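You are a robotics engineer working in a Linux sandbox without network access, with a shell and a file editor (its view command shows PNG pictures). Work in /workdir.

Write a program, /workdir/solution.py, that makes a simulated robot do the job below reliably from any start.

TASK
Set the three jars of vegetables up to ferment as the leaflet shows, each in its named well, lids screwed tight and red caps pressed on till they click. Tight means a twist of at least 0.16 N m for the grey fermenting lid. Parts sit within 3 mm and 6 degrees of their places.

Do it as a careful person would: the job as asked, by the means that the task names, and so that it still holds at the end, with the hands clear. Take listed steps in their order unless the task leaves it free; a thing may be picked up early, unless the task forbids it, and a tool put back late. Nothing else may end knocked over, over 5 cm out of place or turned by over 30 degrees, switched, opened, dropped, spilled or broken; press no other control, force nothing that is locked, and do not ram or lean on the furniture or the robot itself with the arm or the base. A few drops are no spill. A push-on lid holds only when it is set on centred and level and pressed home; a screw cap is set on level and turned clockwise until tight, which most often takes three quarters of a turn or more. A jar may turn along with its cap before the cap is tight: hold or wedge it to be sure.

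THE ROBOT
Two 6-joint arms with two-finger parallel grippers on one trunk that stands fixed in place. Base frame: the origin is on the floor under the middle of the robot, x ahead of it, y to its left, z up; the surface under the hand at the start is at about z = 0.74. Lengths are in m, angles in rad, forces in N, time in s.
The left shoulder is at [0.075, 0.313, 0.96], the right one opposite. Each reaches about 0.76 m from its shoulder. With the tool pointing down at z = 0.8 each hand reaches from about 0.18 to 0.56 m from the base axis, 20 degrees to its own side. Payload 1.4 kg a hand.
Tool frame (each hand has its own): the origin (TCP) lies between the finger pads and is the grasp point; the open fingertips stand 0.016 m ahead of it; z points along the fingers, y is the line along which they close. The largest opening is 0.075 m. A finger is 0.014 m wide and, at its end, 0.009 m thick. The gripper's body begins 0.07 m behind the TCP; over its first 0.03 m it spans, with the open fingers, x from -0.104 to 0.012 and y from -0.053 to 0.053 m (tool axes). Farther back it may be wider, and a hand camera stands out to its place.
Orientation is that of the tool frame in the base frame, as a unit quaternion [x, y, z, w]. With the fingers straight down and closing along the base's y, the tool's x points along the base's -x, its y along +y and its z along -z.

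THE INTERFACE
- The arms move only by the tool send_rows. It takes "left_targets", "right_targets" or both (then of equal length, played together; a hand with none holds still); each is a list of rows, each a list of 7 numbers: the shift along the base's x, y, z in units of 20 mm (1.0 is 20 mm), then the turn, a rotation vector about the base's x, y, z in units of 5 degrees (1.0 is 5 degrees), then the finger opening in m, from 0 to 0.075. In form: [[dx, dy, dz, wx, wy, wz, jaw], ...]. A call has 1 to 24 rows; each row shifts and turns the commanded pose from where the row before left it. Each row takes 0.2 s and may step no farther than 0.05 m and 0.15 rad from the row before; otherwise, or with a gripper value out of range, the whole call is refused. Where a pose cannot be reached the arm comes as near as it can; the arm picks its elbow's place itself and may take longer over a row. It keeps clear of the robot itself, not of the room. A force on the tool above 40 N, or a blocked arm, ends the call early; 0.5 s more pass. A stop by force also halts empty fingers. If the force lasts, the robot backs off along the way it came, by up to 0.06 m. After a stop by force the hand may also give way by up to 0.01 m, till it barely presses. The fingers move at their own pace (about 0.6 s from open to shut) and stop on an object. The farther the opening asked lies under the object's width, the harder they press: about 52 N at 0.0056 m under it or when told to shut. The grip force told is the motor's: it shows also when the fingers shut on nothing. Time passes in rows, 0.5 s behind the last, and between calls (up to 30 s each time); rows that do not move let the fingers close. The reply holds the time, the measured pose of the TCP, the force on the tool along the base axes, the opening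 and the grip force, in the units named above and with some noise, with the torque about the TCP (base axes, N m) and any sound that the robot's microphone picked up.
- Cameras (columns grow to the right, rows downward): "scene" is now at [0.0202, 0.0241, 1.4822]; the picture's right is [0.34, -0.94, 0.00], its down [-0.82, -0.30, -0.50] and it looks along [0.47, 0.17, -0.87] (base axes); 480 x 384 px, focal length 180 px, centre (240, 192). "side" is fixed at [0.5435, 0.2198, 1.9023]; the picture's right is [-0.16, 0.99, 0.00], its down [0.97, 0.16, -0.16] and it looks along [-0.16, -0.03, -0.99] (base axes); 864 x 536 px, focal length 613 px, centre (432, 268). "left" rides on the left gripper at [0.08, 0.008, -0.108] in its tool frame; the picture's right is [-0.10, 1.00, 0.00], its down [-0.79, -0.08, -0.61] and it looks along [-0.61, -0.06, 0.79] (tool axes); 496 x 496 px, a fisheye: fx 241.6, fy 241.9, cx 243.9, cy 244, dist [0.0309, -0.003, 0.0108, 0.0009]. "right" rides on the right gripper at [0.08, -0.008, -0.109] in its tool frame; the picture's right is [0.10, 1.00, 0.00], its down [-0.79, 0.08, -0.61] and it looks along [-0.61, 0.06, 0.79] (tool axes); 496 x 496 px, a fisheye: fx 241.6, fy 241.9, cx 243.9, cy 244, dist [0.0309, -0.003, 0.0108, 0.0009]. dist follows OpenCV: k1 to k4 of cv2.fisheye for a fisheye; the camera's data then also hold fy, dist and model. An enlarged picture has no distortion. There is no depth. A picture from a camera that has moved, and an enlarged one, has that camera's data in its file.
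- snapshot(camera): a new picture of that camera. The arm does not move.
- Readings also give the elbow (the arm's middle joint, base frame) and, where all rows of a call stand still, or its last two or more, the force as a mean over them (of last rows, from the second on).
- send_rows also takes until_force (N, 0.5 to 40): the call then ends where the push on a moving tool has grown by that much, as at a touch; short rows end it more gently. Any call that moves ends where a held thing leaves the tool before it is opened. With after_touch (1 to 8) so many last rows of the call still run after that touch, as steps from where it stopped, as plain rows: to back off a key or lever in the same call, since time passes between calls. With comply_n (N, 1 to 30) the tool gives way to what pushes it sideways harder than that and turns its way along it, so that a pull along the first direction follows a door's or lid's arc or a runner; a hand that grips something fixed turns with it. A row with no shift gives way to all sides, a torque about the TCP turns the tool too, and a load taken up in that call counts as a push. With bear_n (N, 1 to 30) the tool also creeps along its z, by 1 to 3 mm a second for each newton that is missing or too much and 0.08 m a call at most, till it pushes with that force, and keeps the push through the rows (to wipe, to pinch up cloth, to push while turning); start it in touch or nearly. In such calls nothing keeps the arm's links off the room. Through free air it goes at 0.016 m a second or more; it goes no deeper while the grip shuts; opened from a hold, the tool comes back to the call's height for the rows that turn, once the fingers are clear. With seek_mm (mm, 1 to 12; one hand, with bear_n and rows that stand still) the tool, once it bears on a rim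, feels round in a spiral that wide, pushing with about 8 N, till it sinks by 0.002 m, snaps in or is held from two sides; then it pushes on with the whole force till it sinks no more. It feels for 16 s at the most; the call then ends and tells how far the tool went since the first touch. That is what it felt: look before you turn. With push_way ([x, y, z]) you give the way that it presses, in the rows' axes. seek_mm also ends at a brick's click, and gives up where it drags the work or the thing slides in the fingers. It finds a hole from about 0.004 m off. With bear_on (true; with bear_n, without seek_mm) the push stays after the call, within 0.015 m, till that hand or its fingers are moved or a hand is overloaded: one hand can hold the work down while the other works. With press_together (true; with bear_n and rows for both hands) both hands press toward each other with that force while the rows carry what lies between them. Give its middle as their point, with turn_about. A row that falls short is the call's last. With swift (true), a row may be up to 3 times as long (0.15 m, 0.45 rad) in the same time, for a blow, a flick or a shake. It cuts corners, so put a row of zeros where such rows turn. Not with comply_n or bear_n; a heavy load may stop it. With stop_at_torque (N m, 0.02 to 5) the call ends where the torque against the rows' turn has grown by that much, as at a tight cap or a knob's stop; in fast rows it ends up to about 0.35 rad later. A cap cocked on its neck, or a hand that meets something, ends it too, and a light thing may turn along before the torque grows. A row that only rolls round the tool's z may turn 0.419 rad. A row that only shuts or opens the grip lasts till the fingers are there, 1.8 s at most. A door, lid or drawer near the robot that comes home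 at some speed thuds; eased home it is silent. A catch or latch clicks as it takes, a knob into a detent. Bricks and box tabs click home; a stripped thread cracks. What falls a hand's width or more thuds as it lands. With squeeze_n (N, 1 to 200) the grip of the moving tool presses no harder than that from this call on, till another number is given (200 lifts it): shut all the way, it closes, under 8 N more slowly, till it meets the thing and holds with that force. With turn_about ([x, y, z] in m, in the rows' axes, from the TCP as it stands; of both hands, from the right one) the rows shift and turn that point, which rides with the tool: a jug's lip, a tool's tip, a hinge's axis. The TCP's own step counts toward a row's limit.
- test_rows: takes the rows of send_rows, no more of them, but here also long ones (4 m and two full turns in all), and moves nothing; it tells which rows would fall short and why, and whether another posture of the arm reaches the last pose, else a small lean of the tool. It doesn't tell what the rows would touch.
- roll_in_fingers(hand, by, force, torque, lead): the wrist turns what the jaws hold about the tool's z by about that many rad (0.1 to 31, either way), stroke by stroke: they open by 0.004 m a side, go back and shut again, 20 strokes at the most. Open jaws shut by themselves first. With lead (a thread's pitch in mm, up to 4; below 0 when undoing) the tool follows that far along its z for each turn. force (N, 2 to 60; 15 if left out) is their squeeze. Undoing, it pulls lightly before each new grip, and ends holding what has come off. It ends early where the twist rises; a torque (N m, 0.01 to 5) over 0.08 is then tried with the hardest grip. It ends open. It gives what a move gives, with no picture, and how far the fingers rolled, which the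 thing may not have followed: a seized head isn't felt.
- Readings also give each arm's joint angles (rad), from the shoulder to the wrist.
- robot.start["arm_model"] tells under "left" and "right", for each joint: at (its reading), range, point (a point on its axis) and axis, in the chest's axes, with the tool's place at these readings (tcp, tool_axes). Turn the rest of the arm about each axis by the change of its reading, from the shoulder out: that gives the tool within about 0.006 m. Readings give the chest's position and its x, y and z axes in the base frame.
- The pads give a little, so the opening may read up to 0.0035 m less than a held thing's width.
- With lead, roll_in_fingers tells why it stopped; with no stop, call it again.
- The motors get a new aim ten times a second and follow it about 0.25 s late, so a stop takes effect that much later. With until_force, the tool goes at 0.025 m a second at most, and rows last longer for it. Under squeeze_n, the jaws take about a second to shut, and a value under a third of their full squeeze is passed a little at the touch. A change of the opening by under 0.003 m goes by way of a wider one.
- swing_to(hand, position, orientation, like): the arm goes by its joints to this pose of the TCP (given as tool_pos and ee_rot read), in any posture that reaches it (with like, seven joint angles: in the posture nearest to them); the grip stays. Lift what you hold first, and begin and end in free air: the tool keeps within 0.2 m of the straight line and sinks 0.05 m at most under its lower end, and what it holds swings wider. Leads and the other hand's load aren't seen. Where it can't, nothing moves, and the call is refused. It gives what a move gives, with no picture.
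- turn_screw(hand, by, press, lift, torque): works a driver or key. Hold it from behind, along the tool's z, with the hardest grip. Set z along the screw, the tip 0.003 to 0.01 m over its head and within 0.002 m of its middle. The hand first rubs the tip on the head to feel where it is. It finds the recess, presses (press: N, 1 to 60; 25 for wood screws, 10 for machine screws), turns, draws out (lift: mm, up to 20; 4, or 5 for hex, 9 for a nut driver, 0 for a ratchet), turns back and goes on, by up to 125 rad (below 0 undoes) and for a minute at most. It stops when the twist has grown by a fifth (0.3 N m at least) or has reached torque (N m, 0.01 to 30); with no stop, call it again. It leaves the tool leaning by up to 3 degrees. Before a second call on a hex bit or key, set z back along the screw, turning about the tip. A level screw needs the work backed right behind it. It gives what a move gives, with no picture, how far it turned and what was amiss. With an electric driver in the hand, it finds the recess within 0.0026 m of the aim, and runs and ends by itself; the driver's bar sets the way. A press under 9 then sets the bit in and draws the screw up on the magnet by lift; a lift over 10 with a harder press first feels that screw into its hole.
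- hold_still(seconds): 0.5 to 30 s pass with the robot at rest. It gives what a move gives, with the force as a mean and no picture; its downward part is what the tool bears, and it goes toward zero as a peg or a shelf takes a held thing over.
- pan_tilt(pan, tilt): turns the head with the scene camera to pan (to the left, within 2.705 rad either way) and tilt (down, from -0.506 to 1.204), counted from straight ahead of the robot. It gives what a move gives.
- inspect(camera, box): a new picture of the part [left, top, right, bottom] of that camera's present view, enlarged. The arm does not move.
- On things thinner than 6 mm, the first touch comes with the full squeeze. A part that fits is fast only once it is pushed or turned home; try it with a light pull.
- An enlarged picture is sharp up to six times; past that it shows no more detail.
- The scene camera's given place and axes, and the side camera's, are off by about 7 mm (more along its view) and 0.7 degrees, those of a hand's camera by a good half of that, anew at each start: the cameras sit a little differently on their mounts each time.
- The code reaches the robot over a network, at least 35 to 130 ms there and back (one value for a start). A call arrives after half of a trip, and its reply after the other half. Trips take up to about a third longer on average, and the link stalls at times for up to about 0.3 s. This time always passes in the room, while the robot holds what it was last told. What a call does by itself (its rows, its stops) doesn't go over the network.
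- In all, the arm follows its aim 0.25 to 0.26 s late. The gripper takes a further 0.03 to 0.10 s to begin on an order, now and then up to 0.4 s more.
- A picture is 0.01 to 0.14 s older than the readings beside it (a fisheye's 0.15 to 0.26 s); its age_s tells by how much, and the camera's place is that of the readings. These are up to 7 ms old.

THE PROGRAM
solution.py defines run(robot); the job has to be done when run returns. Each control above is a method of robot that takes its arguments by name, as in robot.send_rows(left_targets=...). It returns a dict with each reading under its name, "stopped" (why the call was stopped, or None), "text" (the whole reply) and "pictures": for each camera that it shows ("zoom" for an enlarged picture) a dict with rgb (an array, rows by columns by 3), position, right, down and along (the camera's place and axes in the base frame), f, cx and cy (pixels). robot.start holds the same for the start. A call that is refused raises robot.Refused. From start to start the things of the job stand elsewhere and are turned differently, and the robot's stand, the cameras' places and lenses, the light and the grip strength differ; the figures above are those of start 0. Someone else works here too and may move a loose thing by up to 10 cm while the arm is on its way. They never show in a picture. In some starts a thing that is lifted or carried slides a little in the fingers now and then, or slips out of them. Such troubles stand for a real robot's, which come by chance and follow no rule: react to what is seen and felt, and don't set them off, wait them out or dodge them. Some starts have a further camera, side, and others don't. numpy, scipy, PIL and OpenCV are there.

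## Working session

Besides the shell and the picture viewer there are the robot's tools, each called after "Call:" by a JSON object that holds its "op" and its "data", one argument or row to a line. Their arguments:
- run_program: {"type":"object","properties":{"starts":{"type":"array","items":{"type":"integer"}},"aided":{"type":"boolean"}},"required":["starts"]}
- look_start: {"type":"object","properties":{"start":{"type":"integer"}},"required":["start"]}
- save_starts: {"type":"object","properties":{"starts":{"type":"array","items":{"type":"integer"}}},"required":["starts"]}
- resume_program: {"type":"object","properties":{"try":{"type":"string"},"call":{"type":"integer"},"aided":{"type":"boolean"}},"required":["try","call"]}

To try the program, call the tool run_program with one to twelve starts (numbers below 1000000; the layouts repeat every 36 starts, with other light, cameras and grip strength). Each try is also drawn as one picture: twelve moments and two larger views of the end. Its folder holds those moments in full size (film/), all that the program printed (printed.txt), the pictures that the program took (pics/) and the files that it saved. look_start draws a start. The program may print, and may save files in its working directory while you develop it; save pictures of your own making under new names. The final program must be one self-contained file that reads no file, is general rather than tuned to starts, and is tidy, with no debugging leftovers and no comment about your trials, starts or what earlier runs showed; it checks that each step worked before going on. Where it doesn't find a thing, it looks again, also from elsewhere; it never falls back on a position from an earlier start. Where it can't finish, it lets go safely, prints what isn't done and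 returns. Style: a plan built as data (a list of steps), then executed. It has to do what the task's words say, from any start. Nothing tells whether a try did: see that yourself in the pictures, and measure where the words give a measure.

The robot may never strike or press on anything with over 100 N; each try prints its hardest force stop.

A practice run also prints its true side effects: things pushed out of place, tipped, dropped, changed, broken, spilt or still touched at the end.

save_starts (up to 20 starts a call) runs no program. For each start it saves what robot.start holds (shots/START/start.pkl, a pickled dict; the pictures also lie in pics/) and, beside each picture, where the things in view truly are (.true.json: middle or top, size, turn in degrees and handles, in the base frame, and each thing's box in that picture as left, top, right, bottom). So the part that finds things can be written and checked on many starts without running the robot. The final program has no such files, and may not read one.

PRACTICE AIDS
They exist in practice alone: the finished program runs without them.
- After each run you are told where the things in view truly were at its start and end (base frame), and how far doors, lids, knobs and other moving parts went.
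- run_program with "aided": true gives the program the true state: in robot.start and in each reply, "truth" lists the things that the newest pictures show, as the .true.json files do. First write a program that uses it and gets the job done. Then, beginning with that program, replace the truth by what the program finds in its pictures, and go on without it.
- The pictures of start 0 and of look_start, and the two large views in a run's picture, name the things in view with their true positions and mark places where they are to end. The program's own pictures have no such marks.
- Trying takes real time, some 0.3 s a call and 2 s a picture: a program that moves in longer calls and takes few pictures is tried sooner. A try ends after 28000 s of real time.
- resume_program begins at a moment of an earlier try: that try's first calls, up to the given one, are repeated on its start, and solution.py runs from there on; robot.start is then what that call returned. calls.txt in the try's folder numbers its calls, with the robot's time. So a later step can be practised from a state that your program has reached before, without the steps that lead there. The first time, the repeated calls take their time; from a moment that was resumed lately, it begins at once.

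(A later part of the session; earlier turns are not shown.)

```bash
cd /workdir/dev; cat src/50_arm.py src/60_planner.py
```

```text
# ---------------------------------------------------------------------------- moving

WIDE_OPEN = 0.075
GRASP_POINT = np.array([0.0, 0.0, 0.011])


class Arm(ArmModel):
    """Drives one arm, leading each joint by as much as friction and weight hold it back."""

    FRICTION = np.array([0.07, 0.25, 0.1, 0.45, 0.45, 0.45]) * DEG
    STIFFNESS = np.array([300.0, 290.0, 290.0, 12.0, 12.0, 8.0])
    SAG_CHANGE = np.r_[np.array([0.08, 0.15, 0.15, 0.3, 0.25, 0.2]) * DEG, [0.7 * MM] * 3]
    JITTER = 0.8 * MM

    def __init__(self, robot, belief, side):
        super().__init__(belief, side, robot.start)
        self.robot, self.reply = robot, robot.start
        self.aim = self.read_tool(robot.start)
        self.sag, self.sag_cov = np.zeros(9), 4 * np.diag(self.SAG_CHANGE ** 2)
        self.jaw, self.held, self.part = WIDE_OPEN, None, None
        self.aim_lost = self.parked = self.clicked = False

    def send(self, aims):
        """Sends the commanded pose through these poses."""
        for first in range(0, len(aims), 24):
            poses = np.concatenate([[self.aim], aims[first:first + 24]])
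            turns = rotvec_of(poses[1:, :3, :3] @ np.swapaxes(poses[:-1, :3, :3], 1, 2))
            rows = np.c_[np.diff(poses[:, :3, 3], axis=0) / 0.02, turns / (5 * DEG), np.full(len(turns), self.jaw)]
            self.reply = self.robot.send_rows(**{self.side + "_targets": rows.round(7).tolist()})
            self.aim, self.opening = poses[-1], self.reply[self.side + "_grip_width"]
            self.follow(self.read_tool(self.reply))
            self.clicked |= any(sound in self.reply["text"].lower() for sound in ("click", "snap"))
            if self.reply["stopped"] or "out of reach" in self.reply["text"]:
                self.aim, self.aim_lost = self.aim_for(self.joints), True
                raise Hindered(f"the {self.side} arm was stopped: {self.reply['stopped'] or 'out of reach'}")

    def aim_for(self, joints):
        """The pose to command for these joints: they sag, and the tool as a whole stays a little off."""
        joints = np.clip(joints + self.sag[:6], JOINT_LOW - JOINT_SPARE, JOINT_HIGH + JOINT_SPARE)
        return pose(self.sag[6:]) @ chain(self.side, joints)[2]

    def grip(self, jaw):
        self.jaw = float(jaw)
        self.send([self.aim])
        self.sag_cov += np.diag(self.SAG_CHANGE ** 2) / 2

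    def slopes(self, joints, point):
        """How a point of the tool moves, and the tool turns, with each joint: (..., joint, 6)."""
        points, axes, tool = chain(self.side, joints)
        return np.concatenate([np.cross(axes, (tool @ [*point, 1])[..., None, :3] - points), axes], -1)

    def straining(self, joints, press):
        """How far the joints must be led for the hand to press straight down with this force."""
        return -np.asarray(press)[..., None] * self.slopes(joints + self.bent(joints), GRASP_POINT)[..., 2] / self.STIFFNESS

    def paced(self, corners, pace):
        """Joints row by row along these corners, starting and ending gently."""
        corners = np.array([self.joints, *corners])
        fine = np.concatenate([np.linspace(a, b, 12, endpoint=False) for a, b in zip(corners, corners[1:])] + [corners[-1:]])
        shifts = norm(np.diff(chain(self.side, fine)[2][:, :3, 3], axis=0), axis=1)
        rows = np.r_[0, np.cumsum(np.maximum(shifts / pace, abs(np.diff(fine, axis=0)).sum(1) / min(5 * pace, 0.13)))]
        count = int(np.ceil(rows[-1] + 1.5))
        weights = np.minimum(np.minimum(0.45 * np.arange(1, count + 1), 0.25 * np.arange(count, 0, -1) ** 1.3), 1.0)
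        while weights.sum() < rows[-1]:
            weights = np.insert(weights, len(weights) // 2, 1.0)
        marks = np.cumsum(weights) / weights.sum() * rows[-1]
        return np.stack([np.interp(marks, rows, column) for column in fine.T], 1)

    def drive(self, path, free=True, press=0.0):
        """Plays joints row by row, pressing straight down with this force (one, or one for each row).

        In free air, what is left over corrects the later commands.
        """
        path = np.clip(path, JOINT_LOW - JOINT_SPARE / 2, JOINT_HIGH + JOINT_SPARE / 2)
        start, resting, sense, commands = self.joints, self.joints, np.zeros(6), []
        for joints in path:
            ahead = joints - resting
            moves = (abs(ahead) > 0.25 * self.FRICTION) | (ahead * sense > 1e-5)
            sense, resting = np.where(moves, np.sign(ahead), sense), np.where(moves, joints, resting)
            commands.append(resting + self.FRICTION * sense)
        commands = np.array(commands) + self.straining(path, press)
        aimed = solve_joints(self.side, pose(-self.sag[6:]) @ self.aim) - self.sag[:6]
        ramp = np.linspace(aimed, commands[0], int(abs(commands[0] - aimed).sum() / 0.14) + 2)[1:]
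        self.parked = False
        self.send(self.aim_for(np.r_[ramp, commands[1:], commands[-1:]]))
        if free and norm((chain(self.side, path[-1])[2] - chain(self.side, self.joints)[2])[:3, 3]) > 0.02 + 0.03 * self.aim_lost:
            if norm(self.felt()[0]) < 10:
                self.aim, self.aim_lost = self.aim_for(self.joints), True
            raise Hindered(f"the {self.side} arm did not get where it should")
        if free and self.aim_lost:
            self.aim, self.aim_lost = self.aim_for(self.joints + self.FRICTION * sense), False
        elif free:
            self.learn_sag(resting - self.joints, sense != 0, norm(resting - start))

    def learn_sag(self, miss, moved, way):
        per_shift = np.linalg.pinv(self.slopes(self.joints, np.zeros(3)).T)[:, :3]
        slopes = np.c_[np.eye(6), per_shift]
        noise = per_shift @ per_shift.T * self.JITTER ** 2 + np.diag((0.4 * self.FRICTION + ~moved) ** 2)
        self.sag_cov += np.diag(self.SAG_CHANGE ** 2) * min(0.03 + way, 1.0)
        gain = self.sag_cov @ slopes.T @ np.linalg.inv(slopes @ self.sag_cov @ slopes.T + noise)
        self.sag += gain @ miss.clip(-0.03, 0.03)
        self.sag_cov -= gain @ slopes @ self.sag_cov

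    def travel(self, corners, pace=0.04):
        self.drive(self.paced(corners, pace))

    def line_to(self, tool):
        """Joints along the straight way to a true tool pose."""
        here = self.frame
        shares = np.linspace(0, 1, 5)[1:, None]
        axes = turn(shares * rotvec_of(tool[:3, :3] @ here[:3, :3].T)) @ here[:3, :3]
        corners = self.joints_for(pose(here[:3, 3] + shares * (tool - here)[:3, 3], axes))
        if joint_room(corners).min() < -0.08:
            raise Hindered(f"the {self.side} arm does not reach")
        return corners

    def glide(self, tool, pace=0.012, free=True):
        """Moves straight to a true tool pose."""
        self.drive(self.paced(self.line_to(tool), pace), free)

    def rise(self, height):
        """Lifts the hand straight up, as far as it reaches."""
        tools = raised(self.frame, np.linspace(height, 0, 8, endpoint=False))
        able = joint_room(self.joints_for(tools)) > -0.03
        if able.any():
            self.glide(tools[able.argmax()])

    def shift(self, way, point, free=True):
        """Shifts a point of the tool a little with the stiff joints alone; the wrist stays put."""
        slopes = self.slopes(self.joints + self.bent(self.joints), point)[:3, :3]
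        step = np.linalg.solve(slopes @ slopes.T + 0.015 ** 2 * np.eye(3), slopes @ way)
        shares = np.linspace(0, 1, int(norm(way) / 0.004) + 2)[1:, None]
        self.drive(self.joints + shares * np.r_[step, 0, 0, 0], free)

    def settle(self, tool, point, within):
        """Corrects until a point of the tool is where this pose would have it; gives what is left."""
        if norm(rotvec_of(tool[:3, :3] @ self.frame[:3, :3].T)) > 1.2 * DEG:
            self.glide(tool)
        for _ in range(3):
            miss = carry(tool - self.frame, point)
            if norm(miss * [1, 1, 0.6]) < within:
                break
            self.shift(miss, point)
        return norm(carry(tool - self.frame, point))

    def bear(self, force, joints):
        """Presses straight down from these joints, at which the hand just touches."""
        self.drive([joints] * 3, False, np.linspace(force / 2, force, 3))

    def rest(self):
        """Takes the strain off a hand whose load touches something."""
        for _ in range(3):
            self.drive([self.joints], False)
            if norm(self.felt()[0]) < 6:
                break

    def felt(self):
        """The force on the tool and the torque about its grasp point."""
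        force = np.array(self.reply[self.side + "_wrist_force"])
        return force, self.reply[self.side + "_torque"] - np.cross(self.frame[:3, :3] @ GRASP_POINT, force)

    def doubt(self, joints, thing):
        """How far off the tool may be at these joints, against a thing."""
        return np.sqrt(np.trace(self.belief.spread(relative(self.locate(joints), thing.locate())[1][:3])))


# ---------------------------------------------------------------------------- planning

# Balls (x, y, z, radius) in mm that fill out a finger, and the rest of the hand with its camera.
FINGER_BALLS = ((3, 3.5, 12.5, 3.5), (-3, 3.5, 12.5, 3.5), (2.5, 4, 3, 4), (-6, 4, 3, 4), (-14, 4, 3, 4), (2, 4.5, -9, 4.5),
                (-11, 4.5, -9, 4.5), (-24, 4.5, -9, 4.5), (0, 7, -22, 7), (-19, 7, -22, 7), (-39, 6, -22, 6), (-3, 10, -36, 10),
                (-25, 10, -36, 10), (-47, 9, -36, 9), (-68, 7, -36, 7), (-7, 15, -52, 15), (-35, 15, -52, 15),
                (-64, 14, -54, 14), (-93, 12, -56, 12))
HAND_BALLS = (*((x, y, -74, 18) for x in (-88, -60, -32, -5) for y in (-38, -13, 13, 38)), (-44, 0, -110, 31), (-44, 0, -140, 31),
              (-44, 0, -175, 36), (5, 0, -122, 14), (30, 0, -122, 12), (55, 0, -122, 12), (83, 0, -123, 18))


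def hand_balls(opening):
    """Centres and radii of the balls that fill out a hand, in its tool frame."""
    fingers, rest = np.array(FINGER_BALLS), np.array(HAND_BALLS) * MM
    centres = np.r_[on_finger(fingers[:, :3], opening, 1), on_finger(fingers[:, :3], opening, -1), rest[:, :3]]
    return centres, np.r_[np.tile(fingers[:, 3] * MM, 2), rest[:, 3]]


def room_from_robot(side, points):
    """Distance from points to the shelf that carries the arms and to the foot of this arm."""
    x, y, z = np.moveaxis(points, -1, 0)
    shelf = np.stack([x - 0.172, abs(y) - 0.44, abs(z - 0.849) - 0.019], -1)
    foot = np.stack([np.hypot(x - ARM_FOOT[side][0], y - ARM_FOOT[side][1]) - 0.068, abs(z - 0.96) - 0.1], -1)
    return np.minimum(*(norm(over.clip(0), axis=-1) + over.max(-1).clip(None, 0) for over in (shelf, foot)))


@dataclass(frozen=True)
class Part:
    """How one kind of part is held and where it goes; heights are in the frame of what it goes onto."""
    kind: str
    onto: str
    width: float       # between the fingers
    grasp: float       # height of the grasp point on the part
    mouth: float       # where its foot first meets what it goes onto
    release: float     # where its foot is when it is pressed or let go
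    seat: float        # where its foot ends up
    leeway: float      # how freely the hand may lean while it fits the part
    press: float       # force that seats it; none if it is let go just over its place
    wider: float       # how far the fingers open to let it go
    play: tuple        # how closely it then sits: across and up in mm, tilt in degrees
    short: float = 0   # how far the grasp point stays short of the part's axis
    low: bool = False  # whether it is held by its foot, for the other hand to take it over

    @property
    def opening(self):
        return min(self.width + (0.013 if self.low else 0.02), WIDE_OPEN)

    @property
    def hover(self):
        """How far over its grasp the open hand is clear of the part."""
        return np.clip(SHAPES[self.kind].height - self.grasp, 0.016, 0.031) + 0.024

    def held_at(self, heading, tilt):
        """The tool's pose in the frame of the part that it holds."""
        return spin(heading) @ pose([-self.short, 0, self.grasp], pointing(0.0, tilt)) @ pose(-GRASP_POINT)


PARTS = {part.kind: part for part in (
    Part("jar", "well", 0.0573, 0.074, 0.0177, 0.0, 0.0, 40 * DEG, 4.0, 0.015, (1.2, 0.3, 0.2)),
    Part("weight", "jar", 0.0137, 0.025, 0.105, 0.076, 0.072, 20 * DEG, 0.0, 0.005, (1.0, 1.0, 1.0)),
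    Part("lid", "jar", 0.0594, 0.009, 0.105, 0.095, 0.092, 15 * DEG, 8.0, 0.015, (0.4, 1.0, 0.4)),
    Part("airlock", "lid", 0.0338, 0.054, 0.028, 0.015, 0.013, 18 * DEG, 15.0, 0.015, (0.5, 1.5, 1.0)),
    Part("float", "airlock", 0.021, 0.026, 0.068, 0.050, 0.025, 30 * DEG, 0.0, 0.008, (1.5, 1.0, 1.0)),
    Part("cap", "airlock", 0.0408, 0.0085, 0.068, 0.061, 0.059, 20 * DEG, 20.0, 0.015, (0.5, 1.5, 1.0)))}
# At the end of its reach, the arm takes a part high up and with the very tips, just to bring it nearer.
FAR_GRIPS = {kind: replace(PARTS[kind], short=0.005, **grip) for kind, grip in (
    ("jar", {"grasp": 0.078}), ("weight", {}), ("lid", {"width": 0.022, "grasp": 0.024}),
    ("airlock", {"grasp": 0.062}), ("float", {}), ("cap", {}))}
LOW_GRIPS = {kind: replace(PARTS[kind], low=True, **grip) for kind, grip in (
    ("jar", {"grasp": 0.03}), ("weight", {"width": 0.041, "grasp": 0.005}), ("lid", {"grasp": 0.007}),
    ("airlock", {"grasp": 0.028}), ("float", {"grasp": 0.007}), ("cap", {"grasp": 0.0035}))}
HAND = Shape(0.0, bodies=((45, -30, 17), (112, -215, -30)))
STANDOFF = 0.09        # from where a hand reaches for what the other one holds
THREAD_PITCH, TURN_STEP = 0.003, 0.09
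TIGHT_TWIST = 0.3      # as read, with the wrist's own friction in it
WEDGING_PRESS = 30.0   # keeps a jar from turning with its lid
TILTS = np.arange(-60, 81, 5) * DEG
FAR_TILTS = np.arange(40, 81, 1.5) * DEG
LOW_TILTS = np.r_[-175:-69:7, 70:176:7] * DEG
BEST_TILT = 14 * DEG


def tilt_and_heading(tool):
    """What pointing() would need to give these tool axes."""
    return np.arctan2(-tool[2, 0], -tool[2, 2]), np.arctan2(-tool[0, 1], tool[1, 1])


@dataclass
class Move:
    """One carrying of a part: by which arm, held how, and to which pose on the table, if not home."""
    cost: float
    arm: Arm
    thing: Thing
    part: Part
    grasp: np.ndarray
    place: np.ndarray = None


class Planner:
    """Chooses grasps and ways that reach and keep clear of all that is known."""

    FAR = 0.06

    def __init__(self, sight):
        self.sight, self.grudges = sight, []

    def obstacles(self, *but):
        return [(thing.shape, frame) for thing, frame in self.sight.placed()
                if thing not in but and thing.kind != "well" and not thing.in_hand()]

    def obstacles_later(self, thing):
        """What will stand in the way when it is a thing's turn."""
        kinds = list(PARTS)[:list(PARTS).index(thing.kind) + 1]
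        obstacles = self.obstacles(thing, *(other for kind in kinds[:-1] for other in self.sight.all(kind)))
        for well in self.sight.all("well"):
            frames = {"well": well.frame}
            for kind in kinds:
                frames[kind] = raised(frames[PARTS[kind].onto], PARTS[kind].seat)
< truncated lines 285-310 >
...])) - radii[np.nonzero(near)[1]]
            room[near] = np.minimum(room[near], distance)
        return room.min(1)

    def costs(self, arm, tools, heights, opening, obstacles, fold=0.0, press=0.0):
        """What it costs to have the tool at these poses and these heights over them; inf where it can't.

        An arm whose elbow folds by less than fold is unsteady.
        """
        joints = arm.joints_for(raised(tools[..., None, :, :], heights))
        room = joint_room(joints).min(-1)
        cost = 6 * (0.15 - room).clip(0) + 0.12 * abs(joints[..., 0, 4:]).sum(-1)
        cost += 10 * (fold + FOREARM_BEND - joints[..., 0, 2]).clip(0) ** 2
        if press:
            cost += 6 * (0.03 - joint_room(joints[..., 0, :] + arm.straining(joints[..., 0, :], press))).clip(0)
        for side, tool in self.grudges:
            apart = norm((tools - tool)[..., :3, :] * [[1.3, 1.3, 1.3, 30], [1.3, 1.3, 1.3, 30], [1.3, 1.3, 1.3, 0]], axis=(-2, -1))
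            cost += 2.0 * np.exp(-apart ** 2) * (side == arm.side)
        cost[room < 0] = np.inf
        able = np.isfinite(cost)
        if able.any():
            gap = self.gaps(arm, joints[able].reshape(-1, 6), opening, obstacles).reshape(-1, len(heights)).min(1)
            cost[able] += np.where(gap > 1.5 * MM, 1.5 * (1 - gap / 0.012).clip(0) ** 2, np.inf)
        return cost

    def headings(self, arm, frame):
        """Headings round a part, in its frame, from which the fingers close about level."""
        if abs(frame[2, 2]) < 0.94:
            return np.arctan2(frame[2, 1], frame[2, 0]) + np.radians([0, 14, -14, 180, 194, 166])
        away = frame[:3, :3].T @ (frame[:3, 3] - ARM_FOOT[arm.side]) * frame[2, 2]
        return np.arctan2(away[1], away[0]) + np.radians([0, 7, -7, *range(15, 136, 15), *range(-15, -136, -15)])

    def grasps(self, arm, thing, frame, part=None, tilts=None, obstacles=None):
        """For each tilt, the cost and the grasp that are best to take a thing from this pose or leave it there."""
        part = part or PARTS[thing.kind]
        tilts = tilts if tilts is not None else FAR_TILTS if part.short else LOW_TILTS if part.low else TILTS
        grasps = part.held_at(self.headings(arm, frame)[None], tilts[:, None])
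        heights = np.linspace(0, part.hover, 3)
        cost = self.costs(arm, frame @ grasps, heights, part.opening, obstacles or self.obstacles(thing), 0.65)
        cost += 2 * abs((frame @ grasps)[..., 2, 1])
        best = np.arange(len(tilts)), cost.argmin(1)
        leans = np.arcsin(np.clip(-(frame @ grasps[best])[:, 2, 0], -1, 1))
        return cost[best] + ((leans - BEST_TILT) / (70 * DEG)) ** 2, grasps[best]

    def fittings(self, arm, thing, base, tilts=TILTS):
        """For each tilt, the cost and the grasp that are best to fit a part onto its base."""
        part = PARTS[thing.kind]
        grasps = part.held_at(self.headings(arm, base.frame)[None], tilts[:, None])
        low = max(part.release, part.mouth - part.grasp + 0.014)
        heights = np.array([low, (low + part.mouth) / 2 + 0.012, part.mouth + 0.025])
        opening = min(part.width + 0.012, WIDE_OPEN)
        cost = self.costs(arm, base.frame @ grasps, heights, opening, self.obstacles(thing), 1.0, part.press)
        best = np.arange(len(tilts)), cost.argmin(1)
        return cost[best] + ((tilts - BEST_TILT) / part.leeway) ** 2, grasps[best]

    def ease(self, arm, joints, lid):
        """How far a hand on a lid is from a joint's end, a stretched elbow or a neighbour; it is steady above zero."""
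        room = np.minimum(joint_room(joints), joint_room(joints + arm.straining(joints, WEDGING_PRESS)) + 0.03)
        gaps = self.gaps(arm, joints, WIDE_OPEN, self.obstacles(lid))
        return np.min([3 * (room - 0.08), joints[:, 2] - FOREARM_BEND - 0.65, 100 * (gaps - 0.003)], 0)

    def stroke(self, arm, lid):
        """The grasp from which the hand can turn a lid the farthest clockwise, and the least ease on that way."""
        away = lid.frame[:3, 3] - ARM_FOOT[arm.side]
        headings = np.arctan2(away[1], away[0]) - span(100 * DEG, 10 * DEG)
        tilts = np.radians([8, 14, 20, 26, 32, 38, 44])
        grasps = PARTS["lid"].held_at(headings[None], tilts[:, None])
        ease = self.ease(arm, arm.joints_for(pose(lid.frame[:3, 3]) @ grasps).reshape(-1, 6), lid).reshape(len(tilts), -1)
        level = min(max(ease[:, first:first + 7].min(1).max() for first in range(len(headings) - 6)), 0.0)
        if level < -0.35:
            raise Trouble("there is no room to turn the lid")
        widths = np.stack([(ease[:, first:] >= level).cumprod(1).sum(1) for first in range(len(headings))], 1)
        merit = widths * (1 - abs(tilts[:, None] - BEST_TILT))
        return grasps.reshape(-1, 4, 4)[merit.argmax()], level

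    def free_spots(self, thing, taker, giver, obstacles, tilt=0.0):
        """Free spots of the table, those first that the taker and the giver, leaning so, reach most easily."""
        spots = self.sight.table_points(0.015, 0.05)
        away = [(spots - ARM_FOOT[arm.side]) * [1, 1, 0] for arm in (taker, giver)]
        before = spots - 0.15 * unit(away[1]) + (0.08 * np.cos(tilt) - 0.03) * UP
        room, camera_room = np.min([shape_distance(shape, carry(inverse(frame), np.r_[spots + 0.01 * UP, before]))
                                    for shape, frame in obstacles], 0).reshape(2, -1)
        room -= thing.shape.bodies[-1][0] * MM
        cost = 25 * (0.07 - room).clip(0) + 6 * (abs(norm(away[0], axis=1) - 0.41) - 0.07).clip(0)
        cost += 3 * (abs(norm(away[1], axis=1) - 0.4 - 0.15 * tilt) - 0.08).clip(0)
        cost += 60 * (0.035 - camera_room).clip(0) * (tilt > 0.7)
        cost += 10 * (0.28 - spots[:, 0]).clip(0) + 0.5 * norm(spots - thing.middle, axis=1)
        chosen = []
        for index in np.argsort(cost):
            if room[index] > 0.022 and len(chosen) < 8 and all(norm(spots[index] - spot) > 0.05 for spot in chosen):
                chosen.append(spots[index])
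        return chosen

    def relays(self, giver, thing, part, picks, taker, onward=0.0, later=()):
        """Moves that take a thing, with these costs and grasps, to spots where the taker can get it."""
        tilt = tilt_and_heading(picks[1][picks[0].argmin()])[0]
        for spot in self.free_spots(thing, taker, giver, self.obstacles(thing) + list(later), tilt):
            again = (self.grasps(taker, thing, pose(spot), obstacles=later)[0] + onward).min()
            there = picks[0] + self.grasps(giver, thing, pose(spot), part)[0]
            yield Move(there.min() + again, giver, thing, part, picks[1][there.argmin()], pose(spot))

    @staticmethod
    def takeovers(holding, part):
        """Grasps that take a part from a hand that holds it so, and what their closeness to that hand costs."""
        usual = PARTS[part.kind]
        grasps = usual.held_at(*grid(np.arange(0, 360, 30) * DEG, np.array([0, 15, 30]) * DEG).T)
        (held, radii), (coming, _) = hand_balls(part.opening), hand_balls(usual.opening)
        coming = carry(raised(grasps[:, None], np.array([0, 0.012, 0.03])), coming)
        gaps = (norm(coming[..., None, :] - carry(holding, held), axis=-1) - radii - radii[:, None]).min((1, 2, 3))
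        return np.where(gaps > 2 * MM, 3 * (1 - gaps / 0.012).clip(0) ** 2, np.inf), grasps

    def meeting(self, giver, taker):
        """A pose in the air for the part that the giver holds, and the grasp with which the taker gets it there."""
        holding, obstacles = inverse(giver.held.frame) @ giver.frame, self.obstacles()
        closeness, grasps = self.takeovers(holding, giver.part)
        toward = np.sign(ARM_FOOT[taker.side][1]) * np.radians([60, 90, 120, 150])
        heading, tilt, twirl = grid(toward, np.radians([30, 60, 90, 120]), np.arange(0, 360, 30) * DEG).T
        axes = spin(heading) @ pose(axes=turn(tilt[:, None] * [0, 1, 0])) @ spin(twirl)
        frames = (pose(grid([0.3, 0.38], [-0.1, 0, 0.1], [0.94, 1.0, 1.07]))[:, None] @ axes).reshape(-1, 4, 4)
        giving = joint_room(giver.joints_for(frames @ holding))
        frames, giving = frames[giving > 0.1], giving[giving > 0.1]
        ways = raised(grasps[:, None], np.array([0, STANDOFF]))
        room = np.minimum(joint_room(taker.joints_for(frames[:, None, None] @ ways)).min(-1), giving[:, None])
        which, way = np.unravel_index(np.argsort(closeness - 3 * room, axis=None)[:400], room.shape)
        cost = closeness[way] + self.costs(giver, frames[which] @ holding, np.array([-0.03, 0]), giver.part.opening, obstacles, 0.8)
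        cost += self.costs(taker, frames[which, None] @ ways[way], np.array([-0.03, 0]), WIDE_OPEN, obstacles, 0.8).mean(1)
        if not np.isfinite(cost).any():
            raise Trouble(f"the hands cannot meet round the {giver.held.kind}")
        return frames[which[cost.argmin()]], grasps[way[cost.argmin()]]

    def rescue(self, arm, thing):
        """The move that takes a fallen part up by its foot, for the other hand to take it over."""
        part = LOW_GRIPS[thing.kind]
        cost, grasps = self.grasps(arm, thing, thing.frame, part)
        cost += [self.takeovers(grasp, part)[0].min() if np.isfinite(able) else 0 for able, grasp in zip(cost, grasps)]
        return Move(cost.min() + 4, arm, thing, part, grasps[cost.argmin()])

    def best_move(self, things, base):
        """The easiest next move toward having one of these like things on the base."""
        arms, part = list(self.sight.arms.values()), PARTS[things[0].kind]
        fits = {arm: self.fittings(arm, things[0], base) for arm in arms}
        taker = min(arms, key=lambda arm: fits[arm][0].min())
        if things[0].parent is base:
            cost, grasps = fits[taker]
            return Move(cost.min(), taker, things[0], part, grasps[cost.argmin()])
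        moves, picks = [], {}
        for thing, arm in itertools.product(things, arms):
            if lean(thing.frame) > 1:
                moves.append(self.rescue(arm, thing))
            if lean(thing.frame) > 1.75:
                continue
            cost, grasps = picks[arm, thing, part] = self.grasps(arm, thing, thing.frame)
            both = cost + fits[arm][0]
            moves.append(Move(both.min(), arm, thing, part, grasps[both.argmin()]))
            if cost.min() > 2.0 and lean(thing.frame) < 1:
                cost, grasps = self.grasps(arm, thing, thing.frame, FAR_GRIPS[part.kind])
                picks[arm, thing, FAR_GRIPS[part.kind]] = cost + 0.7, grasps
        onward = fits[taker][0] + 1.0 + 0.6 * (part.kind == "airlock")
        for way, pick in sorted(picks.items(), key=lambda entry: entry[1][0].min()):
            if pick[0].min() + onward.min() < min(move.cost for move in moves):
                moves += self.relays(*way, pick, taker, onward)
        return min(moves, key=lambda move: move.cost)

    def way_out(self, thing):
        """A move that takes a thing from where the growing stacks would hem it in, if it needs one."""
        arms, later = list(self.sight.arms.values()), self.obstacles_later(thing)
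        places = pose(0.009 * np.array(ring(1, 0, 4))) @ thing.frame
        hemmed, place = max(((min(self.grasps(arm, thing, place, obstacles=later)[0].min() for arm in arms), place)
                             for place in places), key=lambda entry: entry[0])
        if hemmed < 1.6 or min(self.grasps(arm, thing, place)[0].min() for arm in arms) + 0.8 >= hemmed:
            return None
        moves = [move for arm in arms for picks in [self.grasps(arm, thing, thing.frame)] if picks[0].min() < hemmed - 0.8
                 for move in self.relays(arm, thing, PARTS[thing.kind], picks, self.sight.arms["left"], later=later)]
        return min((move for move in moves if move.cost < hemmed), key=lambda move: move.cost, default=None)

    def viewpoint(self, point, arms):
        """One of these arms and a pose of its tool from which the hand's camera looks down on a point of the table."""
        best = np.inf, None, None
        for arm in arms:
            tilts = np.radians([15, 25, 5, 35, 45, -5, -15])
            tools = pose(point, pointing(self.headings(arm, pose(point))[None], tilts[:, None])) @ pose(-0.2 * UP)
            cost = self.costs(arm, tools, np.array([-0.02, 0.0]), WIDE_OPEN, self.obstacles(), 0.5) + abs(tilts[:, None] - BEST_TILT)
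            best = min(best, (cost.min(), arm, tools.reshape(-1, 4, 4)[cost.argmin()]), key=lambda choice: choice[0])
        return best[1:]

    def route(self, arm, goal, tolerance=0.016):
        """Corners of a way to these joints that keeps clear, rising and drawing in as needed."""
        obstacles, opening, load = self.obstacles(), max(arm.opening, arm.jaw), None
        for other in self.sight.arms.values():
            if other is not arm and not other.parked:
                obstacles += [(HAND, other.frame)] + ([(other.held.shape, other.held.frame)] if other.held else [])
        if arm.held:
            load = carry(inverse(arm.frame) @ arm.held.frame, hull_of(arm.held.shape))
        ends = np.array([arm.joints, goal])
        end_gaps = self.gaps(arm, ends, opening, obstacles, load)
        end_tools = arm.links_at(ends)[1]
        wanted = 0.022 + (0.0 if arm.side in self.sight.aimed else 0.03)

        def lack(start, end):
            joints = np.linspace(start, end, int(abs(end - start).max() / 0.035) + 3)
            tools = arm.links_at(joints)[1]
            gone = norm(tools[:, None, :3, 3] - end_tools[:, :3, 3], axis=2)
            need = np.minimum((end_gaps - 0.002 + 0.2 * gone).min(1), wanted)
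            spill = 0.0
            if arm.held and arm.held.kind == "jar":
                seat = inverse(arm.frame) @ arm.held.frame
                spill = 0.1 * (lean(tools @ seat).max() - lean(end_tools @ seat).max() - 0.2)
            return max((need - self.gaps(arm, joints, opening, obstacles, load)).max(), spill, 0.0)

        def lifts(end, tool):
            inward = unit((ARM_FOOT[arm.side] - tool[:3, 3]) * [1, 1, 0])
            steps = grid([0.03, 0.06, 0.1, 0.14, 0.19], [0, 0.05, 0.1, 0.17]) @ np.array([UP, inward])
            joints = arm.joints_for(pose(steps) @ tool)
            able = joint_room(joints) > 0.02
            return [(0.0, 0.0, end)] + [(lack(end, lift), norm(step), lift) for lift, step in zip(joints[able], steps[able])]

        pairs = itertools.product(*(lifts(end, tool) for end, tool in zip(ends, end_tools)))
        best = np.inf, None
        for up, down in sorted(pairs, key=lambda pair: 50 * max(pair[0][0], pair[1][0]) + pair[0][1] + pair[1][1]):
            if max(up[0], down[0]) < best[0]:
                best = min(best, (max(up[0], down[0], lack(up[2], down[2])), [up[2], down[2], goal]), key=lambda way: way[0])
            if best[0] < 0.001:
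                break
        if best[0] > tolerance:
            raise Hindered(f"the {arm.side} arm finds no clear way")
        return best[1]
```

```bash
cd /workdir/dev; cat src/70_job.py
```

```text
# ---------------------------------------------------------------------------- the job

@dataclass
class Step:
    """One entry of the plan: a method of the Worker, and for "fit" the part and its jar."""
    action: str
    kind: str = ""
    vegetable: str = ""
    tries: int = 0
    done: bool = False

    def __str__(self):
        return f"{self.kind} for the {self.vegetable}" if self.kind else self.action.replace("_", " ")


def make_plan():
    """The leaflet's steps in its order, each for the three jars."""
    def fit(*kinds):
        return [Step("fit", kind, vegetable) for kind in kinds for vegetable in VEGETABLES]

    return [Step("look_round"), Step("make_room"), *fit("jar", "weight", "lid"),
            Step("make_room"), *fit("airlock", "float", "cap"), Step("look_round")]


def fills_grip(arm):
    return abs(arm.opening - arm.part.width + 0.001) < 0.004


def is_tight(twists):
    return any(sum(twist > share * TIGHT_TWIST for twist in twists) >= count for share, count in ((1.6, 1), (1.0, 2), (0.87, 4)))


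def seat_on(thing, base):
    """Where a thing's foot is in the frame of its base."""
    return (inverse(base.frame) @ thing.frame)[:3, 3]


def is_inside(thing, base):
    """Whether a part has passed the mouth of its base."""
    foot = seat_on(thing, base)
    return norm(foot[:2]) < 0.006 and foot[2] < PARTS[thing.kind].mouth - 0.0045


def in_grip(arm, height):
    """A point of the held part's axis, in the tool's frame."""
    return carry(inverse(arm.frame) @ arm.held.frame, height * UP)


def tilt_of(arm):
    """How the hand leans when the part that it holds is upright."""
    axis = (inverse(arm.frame) @ arm.held.frame)[:3, 2]
    return np.array([np.arctan2(-axis[0], -axis[2])])


def release_height(arm):
    """How low the held part's foot is to go on its base; round a float, the fingertips must stay over the rim."""
    if arm.held.kind != "float":
        return arm.part.release
    tips = carry(inverse(arm.held.frame) @ arm.frame, np.array([[0.007, 0, 0.016], [-0.007, 0, 0.016]]))
    return np.clip(arm.part.mouth + 0.004 - tips[:, 2].min(), arm.part.release, arm.part.mouth - 0.008)


def holding_for(arm, base, grasp):
    """A function that gives the tool pose which has the held part's foot so high on base()."""
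    def tool(height):
        seat = inverse(arm.frame) @ arm.held.frame
        mismatch = (grasp @ seat)[:2, :2]
        twirl = np.arctan2(mismatch[1, 0] - mismatch[0, 1], np.trace(mismatch))
        return base() @ pose(height * UP) @ spin(twirl) @ inverse(seat)
    return tool


class Worker:
    """Carries out the steps of the plan, checking each by sight and by feel."""

    MOST_TRIES = 8

    def __init__(self, robot):
        self.robot, belief = robot, Belief()
        self.arms = {side: Arm(robot, belief, side) for side in ARM_FOOT}
        self.sight = Sight(robot, belief, self.arms)
        self.planner = Planner(self.sight)
        self.trouble, self.last_aim, self.last_base = None, None, None
        self.fumbles, self.excused, self.combed_for = 0, set(), set()

    # ---- getting about

    @staticmethod
    def park_joints(arm):
        way = np.sign(ARM_FOOT[arm.side][1])
        return solve_joints(arm.side, pose([0.1, 0.62 * way, 1.02], pointing(1.45 * way, 0.25)))

    def park(self, arm):
        if not arm.parked:
            goal = self.park_joints(arm)
            arm.travel([goal] if self.sight.table is None else self.planner.route(arm, goal, np.inf))
            arm.parked = True

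    def go_over(self, arm, aim, thing=None):
        """Takes a hand to the pose aim(), pausing higher up for a look while its place is vague."""
        for other in self.arms.values():
            if other is not arm:
                self.park(other)
        self.last_aim = arm.side, aim()
        for height in (0.1, 0.05):
            if thing and arm.doubt(arm.joints_for(aim()), thing) > 0.006:
                inward = unit((ARM_FOOT[arm.side] - aim()[:3, 3]) * [1, 1, 0])
                stops = arm.joints_for(pose(height * UP + np.arange(0, 0.2, 0.02)[:, None] * inward) @ aim())
                stops = stops[joint_room(stops) > 0.05]
                if len(stops):
                    gaps = self.planner.gaps(arm, stops, WIDE_OPEN, self.planner.obstacles())
                    arm.travel(self.planner.route(arm, stops[gaps.clip(None, 0.015).argmax()]))
                    self.sight.glance(arm.side)
        arm.travel(self.planner.route(arm, arm.joints_for(aim())))

    # ---- looking

    def lost(self):
        return {thing for thing in self.sight.things if thing.kind in PARTS and not thing.known}

    def look_at(self, point, arms):
        """Looks the table over round a point, with the handiest of these hands."""
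        arm, tool = self.planner.viewpoint(point, arms)
        if arm:
            arm.jaw = WIDE_OPEN
            self.go_over(arm, lambda: tool)
            self.sight.comb(arm.side, point)

    def look_round(self, step=None):
        """Looks the table over with the head's camera and, for what that does not show, with the hands'."""
        for arm in self.arms.values():
            self.park(arm)
        if self.sight.table is None or not self.sight.one("well").known:
            self.robot.pan_tilt(pan=0.25 + 0.1 * np.sin(2.0 * step.tries - 2.0) if step else 0.25, tilt=0.9)
            self.robot.hold_still(seconds=0.5)
        self.sight.survey()
        if self.lost() - self.combed_for:
            self.combed_for = self.lost()
            last_seen = max((thing.last_seen for thing in self.lost()), key=norm)
            for middle in sorted(self.sight.cells(2, 5).mean(1), key=lambda middle: norm(middle - last_seen)):
                if self.lost():
                    self.look_at(middle, self.arms.values())
            self.combed_for = self.lost()

    def check_loose(self, arm, thing):
        """Makes sure from where the hand hovers that a thing and its neighbours are there, and measures it closely."""
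        before = thing.middle
        look, verdicts = self.sight.glance(arm.side)
        said = self.sight.peer(arm.side, [thing])[thing], verdicts.get(thing)
        missed = said[0] is False or said == (None, False)
        if (missed or thing.strayed or thing.match < 0.7 or lean(thing.frame) > 1) and self.sight.rests_otherwise(arm.side, thing):
            raise Moved(f"the {thing.kind} does not rest as it seemed to")
        if missed:
            mirage = thing.shape, thing.frame
            self.sight.lose(thing)
            self.sight.search([look], [thing.kind], before, fallen=True)
            self.sight.mirages += [mirage] * (not thing.known)
            raise (Moved if thing.known else Trouble)(f"the {thing.kind} is not where it was")
        gone = {other for other, there in verdicts.items() if there is False and other.is_loose()} - self.excused - {thing}
        if gone:
            self.excused |= gone
            raise Trouble(f"one {gone.pop().kind} is not where it was")
        if norm(thing.middle - before) > 0.012:
            raise Moved(f"the {thing.kind} has shifted")

    def check_base(self, arm, base):
        """Makes sure that what the held part goes onto is there, and measures both closely."""
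        verdicts = self.sight.glance(arm.side)[1]
        closely = self.sight.peer(arm.side, [base, arm.held])
        if closely[base] is False and not verdicts.get(self.sight.one("stand") if base.kind == "well" else base):
            if base.kind == "airlock":
                self.sight.lose(base)
            raise Trouble(f"the {base.kind} is not where it was")
        if closely[arm.held] is False and not verdicts.get(arm.held):
            raise Trouble(f"the {arm.held.kind} has turned in the fingers")

    def check_seat(self, arm, thing, base, strict):
        """Looks whether a part that was let go sits in its place."""
        part = PARTS[thing.kind]
        seen = self.sight.peer(arm.side, [thing], [base])[thing]
        for height in (part.seat, part.mouth - 0.012, part.mouth):
            if not seen:
                thing.put(base, pose(height * UP), spreads(2, 3, 3), spreads(2, 3, 4))
                seen = self.sight.glance(arm.side)[1].get(thing)
        if not seen:
            self.leave_on(thing, base, part.seat)
        if seen is False and thing.kind in ("airlock", "float", "cap"):
            self.sight.lose(thing)
            raise Trouble(f"the {thing.kind} is not on the {base.kind}")
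        seat = inverse(base.frame) @ thing.frame
        aside, over = norm(carry(seat, thing.shape.height / 2 * UP)[:2]), seat[2, 3] - part.seat
        amiss = over > 0.008 or strict and (over > 0.0025 or lean(seat) > 4.5 * DEG or aside > 0.0024 and not part.press)
        thing.home = not amiss or thing.kind == "float" and seat[2, 3] < part.release
        if amiss:
            raise Moved(f"the {thing.kind} sits {aside / MM:.1f} mm aside, {over / MM:.1f} mm high and leans {lean(seat) / DEG:.0f} degrees")

    # ---- taking and leaving

    def pick(self, move):
        arm, thing, part = move.arm, move.thing, move.part
        opening = part.opening if thing.is_loose() else min(part.width + part.wider + 0.004, WIDE_OPEN)

        def grasp(height=0.0):
            return raised(thing.frame @ move.grasp, height)

        arm.jaw = opening if arm.side in self.sight.aimed else WIDE_OPEN
        self.go_over(arm, lambda: grasp(part.hover), thing)
        if arm.side not in self.sight.aimed:
            self.sight.aim_camera(arm)
        if arm.jaw != opening:
            arm.grip(opening)
        if thing.is_loose():
            self.check_loose(arm, thing)
        else:
            self.sight.glance(arm.side)
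        arm.settle(grasp(part.hover), GRASP_POINT, 3 * MM)
        arm.glide(grasp(0.002))
        if self.sight.peer(arm.side, [thing])[thing] is False and thing.is_loose():
            self.sight.lose(thing)
            raise Trouble(f"the {thing.kind} is not between the fingers")
        arm.settle(grasp(), GRASP_POINT, 1.3 * MM)
        self.take_up(arm, thing, part)
        self.fumbles = 0

    @staticmethod
    def take_up(arm, thing, part):
        """Shuts the fingers on a thing, which squares it up between the pads."""
        arm.part = part
        arm.grip(0.0)
        if not fills_grip(arm):
            raise Hindered(f"the fingers shut to {arm.opening:.4f} m on the {thing.kind}")
        seat = inverse(arm.frame) @ thing.frame
        axis = seat[:3, 2]
        square = turn(np.cross(axis, unit(axis * [1, 0, 1]))) @ seat[:3, :3]
        point = carry(seat, part.grasp * UP) * [1, 0, 1]
        thing.put(arm, pose(point, square) @ pose(-part.grasp * UP),
                  np.array([1.0 * MM, 0.4 * MM, 1.0 * MM, 0.6 * DEG, 0.6 * DEG, 0.6 * DEG]),
                  np.array([5 * MM, 0.3 * MM, 5 * MM, 0.5 * DEG, 8 * DEG, 0.5 * DEG]), point)
        arm.held = thing

    @staticmethod
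    def let_go(arm, wider):
        arm.held = None
        arm.grip(min(arm.part.width + wider, WIDE_OPEN))

    def leave_on(self, thing, base, height):
        """Takes a part to rest on its base, which may have shifted under it."""
        if base.kind == "jar":
            self.sight.belief.loosen(base.part, spreads(1.2 if thing.kind == "lid" else 0.4, 0, 0))
        thing.put(base, pose(height * UP), spreads(*PARTS[thing.kind].play), spreads(2, 4, 3))

    def set_on_table(self, arm, place):
        thing = arm.held
        seated = holding_for(arm, lambda: place, self.planner.grasps(arm, thing, place, arm.part, tilt_of(arm))[1][0])
        arm.rise(0.025)
        self.go_over(arm, lambda: raised(seated(0.0), 0.02))
        self.sight.glance(arm.side)
        self.sight.peer(arm.side, [thing])
        arm.glide(raised(seated(0.0), 0.004))
        arm.settle(raised(seated(0.0), 0.004), in_grip(arm, 0), 3 * MM)
        for _ in range(3):
            over = (thing.frame - place)[2, 3]
            if over > 0.0005 and arm.felt()[0][2] < 6:
                arm.shift(-(over + 0.001) * UP, in_grip(arm, 0), free=False)
        self.sight.lay(thing, pose((thing.frame - place)[:3, 3] * [1, 1, 0]) @ place, 2)
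        self.let_go(arm, 0.02)
        arm.rise(arm.part.hover)
        if self.sight.peer(arm.side, [thing])[thing] is False:
            self.sight.lose(thing)
            raise Trouble(f"the {thing.kind} does not stay where it was set")

    def put_down(self, arm):
        """Sets what a hand holds on the handiest free spot, upright if that can be done."""
        thing, tilt = arm.held, tilt_of(arm)
        spots = self.planner.free_spots(thing, arm, arm, self.planner.obstacles(), tilt[0])
        places = [pose(spot) @ stance for spot in spots for stance in stances(thing.shape, (0, *thing.shape.falls), 8)]
        self.set_on_table(arm, min(places, key=lambda place: 5 * lean(place)
                                   + self.planner.grasps(arm, thing, place, arm.part, tilt)[0][0]))

    def hand_over(self, move):
        """Picks a fallen part up by its foot and lets the other hand take it by its top; gives that hand."""
        giver, thing, part = move.arm, move.thing, PARTS[move.thing.kind]
        taker = next(arm for arm in self.arms.values() if arm is not giver)
        if taker.side not in self.sight.aimed:
            self.look_at(self.sight.one("stand").middle, [taker])
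        self.pick(move)
        giver.rise(0.04)
        frame, grasp = self.planner.meeting(giver, taker)
        giver.travel(self.planner.route(giver, giver.joints_for(frame @ inverse(thing.frame) @ giver.frame)))
        self.sight.peer(giver.side, [thing])

        def reaching(distance):
            return thing.frame @ raised(grasp, distance)

        taker.jaw = part.opening
        taker.travel(self.planner.route(taker, taker.joints_for(reaching(STANDOFF))))
        self.sight.glance(taker.side)
        try:
            for distance in (part.hover, 0.003, 0.0):
                if not self.sight.peer(taker.side, [thing])[thing] and distance:
                    raise Trouble(f"the {thing.kind} is not to be seen in the other hand")
                taker.glide(reaching(distance))
                taker.settle(reaching(distance), GRASP_POINT, 1.5 * MM)
            self.take_up(taker, thing, part)
            self.let_go(giver, 0.02)
        finally:
            if not taker.held:
                taker.grip(part.opening)
            taker.glide(pose(STANDOFF * thing.frame[:3, 2]) @ taker.frame)
        return taker

    def make_room(self, step):
        """Moves the parts that the hands could not get at once the jars and what goes on them stand in the way."""
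        for thing in self.sight.things:
            move = thing.is_loose() and self.planner.way_out(thing)
            if move:
                self.pick(move)
                self.set_on_table(move.arm, move.place)

    # ---- fitting

    def lower_in(self, arm, base, tool):
        """Lines the held part up over the mouth of its base and lowers it in, a little aside if it keeps catching."""
        thing, part, release = arm.held, arm.part, release_height(arm)
        over, inside = part.mouth + 0.004, max(part.mouth - 0.007, release)
        for aside in np.array([(0, 0, 0), (0, 0, 0), (2, 0, 0), (-2, 0, 0), (0, 2, 0), (0, -2, 0)]) * MM:
            aside = pose(carry(spin(tilt_and_heading(arm.frame)[1]), aside))
            arm.glide(aside @ tool(over))
            for _ in range(3):
                before = tool(over)
                self.sight.peer(arm.side, [base, thing])
                arm.settle(aside @ tool(over), in_grip(arm, 0), 1.1 * MM)
                if norm(carry(tool(over) - before, in_grip(arm, 0))) < 1.5 * MM:
                    break
            for _ in range(2):
                arm.shift(carry(aside @ tool(inside) - arm.frame, in_grip(arm, 0)), in_grip(arm, 0), free=False)
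                if seat_on(thing, base)[2] < inside + 0.002:
                    return arm.glide(aside @ tool(release), 0.006, free=False)
                if arm.felt()[0][2] > 6:
                    break
            self.sight.belief.loosen(base.part, spreads(0.6 * (base.kind == "jar"), 0, 0))
        raise Trouble(f"the {thing.kind} does not go onto the {base.kind}")

    def turning(self, arm, angle, level):
        """Joints that turn the held lid clockwise along its thread, by this angle or as far as they stay steady."""
        angles = np.arange(0, angle, TURN_STEP * np.sign(angle))
        axis = pose(arm.held.frame[:3, 3])
        path = arm.joints_for(raised(axis @ spin(-angles) @ inverse(axis) @ arm.frame, -THREAD_PITCH * angles / (2 * np.pi)))
        ease = self.planner.ease(arm, path, arm.held)
        return path[:1 + (ease[1:] > np.clip(ease[0], -0.35, level) - 0.04).cumprod().sum()]

    def screw_down(self, arm, jar):
        """Turns the lid stroke by stroke until it is tight, pressing the jar into its well so that it stays."""
        turned, twists = 0.0, []
        for _ in range(20):
            grasp, level = self.planner.stroke(arm, arm.held)
            arm.rest()
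            path, row = self.turning(arm, 3.6, level), 0
            while row + 1 < len(path) and not is_tight(twists):
                late = turned + row * TURN_STEP > 5 or max(twists, default=0) > TIGHT_TWIST / 2
                start, row = row, min(row + (5 if late else 10), len(path) - 1)
                arm.drive(path[start:row + 1], False, WEDGING_PRESS if late else 14.0)
                force, torque = arm.felt()
                if norm(force[:2]) > 13:
                    break
                twists.append(torque[2])
            arm.bear(0.0, path[row])
            turned += row * TURN_STEP
            if is_tight(twists):
                return
            if turned > 6 * np.pi:
                break
            self.regrip(arm, jar, grasp)
        raise Trouble("the lid does not get tight")

    def regrip(self, arm, jar, grasp):
        """Lets the lid go, turns the open hand back round it and takes it again."""
        lid, part = arm.held, arm.part
        axis = pose(lid.frame[:3, 3])
        self.leave_on(lid, jar, seat_on(lid, jar)[2])
        self.let_go(arm, WIDE_OPEN)
        away = spin(-np.arctan2(*(axis[:3, 3] - ARM_FOOT[arm.side])[1::-1]))
        tilts, headings = np.linspace(tilt_and_heading(away @ arm.frame), tilt_and_heading(away @ grasp), 12).T
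        arm.travel(arm.joints_for(axis @ inverse(away) @ part.held_at(headings, tilts)))
        self.sight.peer(arm.side, [lid])
        arm.settle(pose(lid.frame[:3, 3]) @ grasp, GRASP_POINT, 1.3 * MM)
        self.take_up(arm, lid, part)

    def drive_home(self, arm, base, tool):
        """Seats a part that has passed the mouth of its base: by screwing, by pressing or by centring it to drop."""
        thing, part, touching = arm.held, arm.part, arm.joints
        if thing.kind == "lid":
            arm.bear(part.press, touching)
            return self.screw_down(arm, base)
        if thing.kind == "cap":
            for force in (8.0, 14.0, 20.0, 26.0, 32.0):
                if not arm.clicked:
                    arm.bear(force, touching)
        elif part.press:
            for force in (part.press / 2, part.press):
                arm.bear(force, touching)
        if part.press:
            arm.rest()
        release = release_height(arm)
        self.sight.peer(arm.side, [base, thing])
        if not part.press:
            for _ in range(2):
                arm.settle(tool(release), in_grip(arm, thing.shape.height / 2), 0.8 * MM)
        if seat_on(thing, base)[2] > release + 0.004:
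            raise Trouble(f"the {thing.kind} does not go home")

    def base_of(self, kind, vegetable):
        onto = PARTS[kind].onto
        return self.sight.one("well", vegetable) if onto == "well" else self.sitting(onto, vegetable)

    def sitting(self, kind, vegetable):
        """The part of this kind that sits on a vegetable's stack, if there is one."""
        base = self.base_of(kind, vegetable)
        return next((thing for thing in self.sight.all(kind) if base and thing.parent is base), None)

    def fetch(self, step, base):
        """Takes the step's part in hand, by way of the table where no arm can do it all; gives that arm."""
        for _ in range(5):
            sitting = self.sitting(step.kind, step.vegetable)
            things = [sitting] if sitting else [thing for thing in self.sight.all(step.kind)
                                                if thing.is_loose() and thing.colour in (step.kind, step.vegetable)]
            if not things:
                if step.tries % 3 == 2:
                    self.combed_for, self.sight.mirages = set(), []
                raise Trouble(f"no {step.kind} is to be seen")
            move = self.planner.best_move(things, base)
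            if not np.isfinite(move.cost):
                break
            if move.part.low:
                self.put_down(self.hand_over(move))
                continue
            self.pick(move)
            if move.place is None:
                return move.arm
            self.set_on_table(move.arm, move.place)
        raise Trouble(f"no {step.kind} is within reach")

    def fit(self, step):
        """Puts one part in its place."""
        base = self.last_base = self.base_of(step.kind, step.vegetable)
        arm = self.busy_arm()
        if arm and (arm.part != PARTS[step.kind] or arm.held.colour not in (step.kind, step.vegetable) or self.fumbles > 1):
            self.put_down(arm)
        arm = self.busy_arm() or self.fetch(step, base)
        thing, part, arm.clicked = arm.held, arm.part, False
        if is_inside(thing, base):
            tool = holding_for(arm, lambda: base.frame, inverse(base.frame) @ arm.frame)
            if thing.kind == "lid":
                arm.drive(self.turning(arm, -0.9, 0.0), False, 14.0)
        else:
            arm.rise(0.025)
            cost, grasps = self.planner.fittings(arm, thing, base, tilt_of(arm))
            if not np.isfinite(cost[0]):
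                raise Trouble(f"the {thing.kind} cannot be fitted as it is held")
            tool = holding_for(arm, lambda: base.frame, grasps[0])
            self.go_over(arm, lambda: tool(part.mouth + 0.025), base)
            self.check_base(arm, base)
            self.lower_in(arm, base, tool)
        self.drive_home(arm, base, tool)
        self.leave_on(thing, base, part.seat)
        thing.home = thing.kind == "float"
        self.let_go(arm, part.wider)
        arm.rise(part.hover + 0.01)
        self.check_seat(arm, thing, base, strict=step.tries < self.MOST_TRIES / 2)
        if thing.kind == "cap" and not arm.clicked and step.tries < 3:
            thing.home = False
            raise Moved("the cap did not click")

    # ---- going through the plan

    def busy_arm(self):
        return next((arm for arm in self.arms.values() if arm.held), None)

    def free_hand(self, arm):
        """Finds out what a hand still holds, leaves a part that is in its place there, and draws the hand up."""
        thing, base = arm.held, self.last_base
        if thing:
            arm.grip(0.0)
            if not fills_grip(arm):
                self.sight.lose(thing)
                self.last_aim = arm.held = None
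            elif base and base.is_known() and base.kind == arm.part.onto and arm.part.press and is_inside(thing, base):
                self.leave_on(thing, base, seat_on(thing, base)[2])
                arm.held = None
        if not arm.held and not arm.jaw and arm.opening > 0.003:
            arm.grip(min(arm.opening + arm.part.wider, WIDE_OPEN))
        arm.rise(0.045)

    def recover(self):
        """After trouble: takes the hands out of the work and, if they are empty, looks everything over."""
        trouble, self.trouble = self.trouble, None
        for arm in self.arms.values():
            if not arm.parked:
                self.free_hand(arm)
        if isinstance(trouble, Hindered) and self.last_aim:
            self.planner.grudges.append(self.last_aim)
        self.fumbles += 1
        if not self.busy_arm() and self.sight.one("well").known:
            self.look_round()

    def is_done(self, step):
        if not step.kind:
            return step.done
        thing = self.sitting(step.kind, step.vegetable)
        return bool(thing and thing.home)

    def next_step(self, plan):
        """The first step that is still to do and can be done: all that comes before it on its jar is done."""
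        given_up = set()
        for step in plan:
            if not self.is_done(step) and step.vegetable not in given_up:
                if step.tries < self.MOST_TRIES:
                    return step
                if not self.sight.one("well").known:
                    break
                given_up |= {step.vegetable} - {""}
        return None

    def attempt(self, step):
        step.tries += 1
        try:
            if self.trouble:
                self.recover()
                step.tries -= 1
                return
            getattr(self, step.action)(step)
            step.done, self.planner.grudges = True, []
        except Exception as trouble:
            print(f"{step}: {trouble}")
            self.trouble = None if isinstance(trouble, Moved) else trouble

    def finish(self):
        """Sets down what is still held and takes the hands clear."""
        for arm in self.arms.values():
            for _ in range(3):
                try:
                    if self.trouble and not arm.parked:
                        self.free_hand(arm)
                    if arm.held:
                        self.put_down(arm)
                    self.park(arm)
                    break
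                except Exception as trouble:
                    print(f"clearing the {arm.side} hand: {trouble}")
                    self.trouble = trouble


def run(robot):
    plan, worker = make_plan(), Worker(robot)
    while step := worker.next_step(plan):
        worker.attempt(step)
    worker.finish()
    undone = [str(step) for step in plan if step.kind and not worker.is_done(step)]
    print("Not done: " + ", ".join(undone) if undone else "All three jars are set up.")
```

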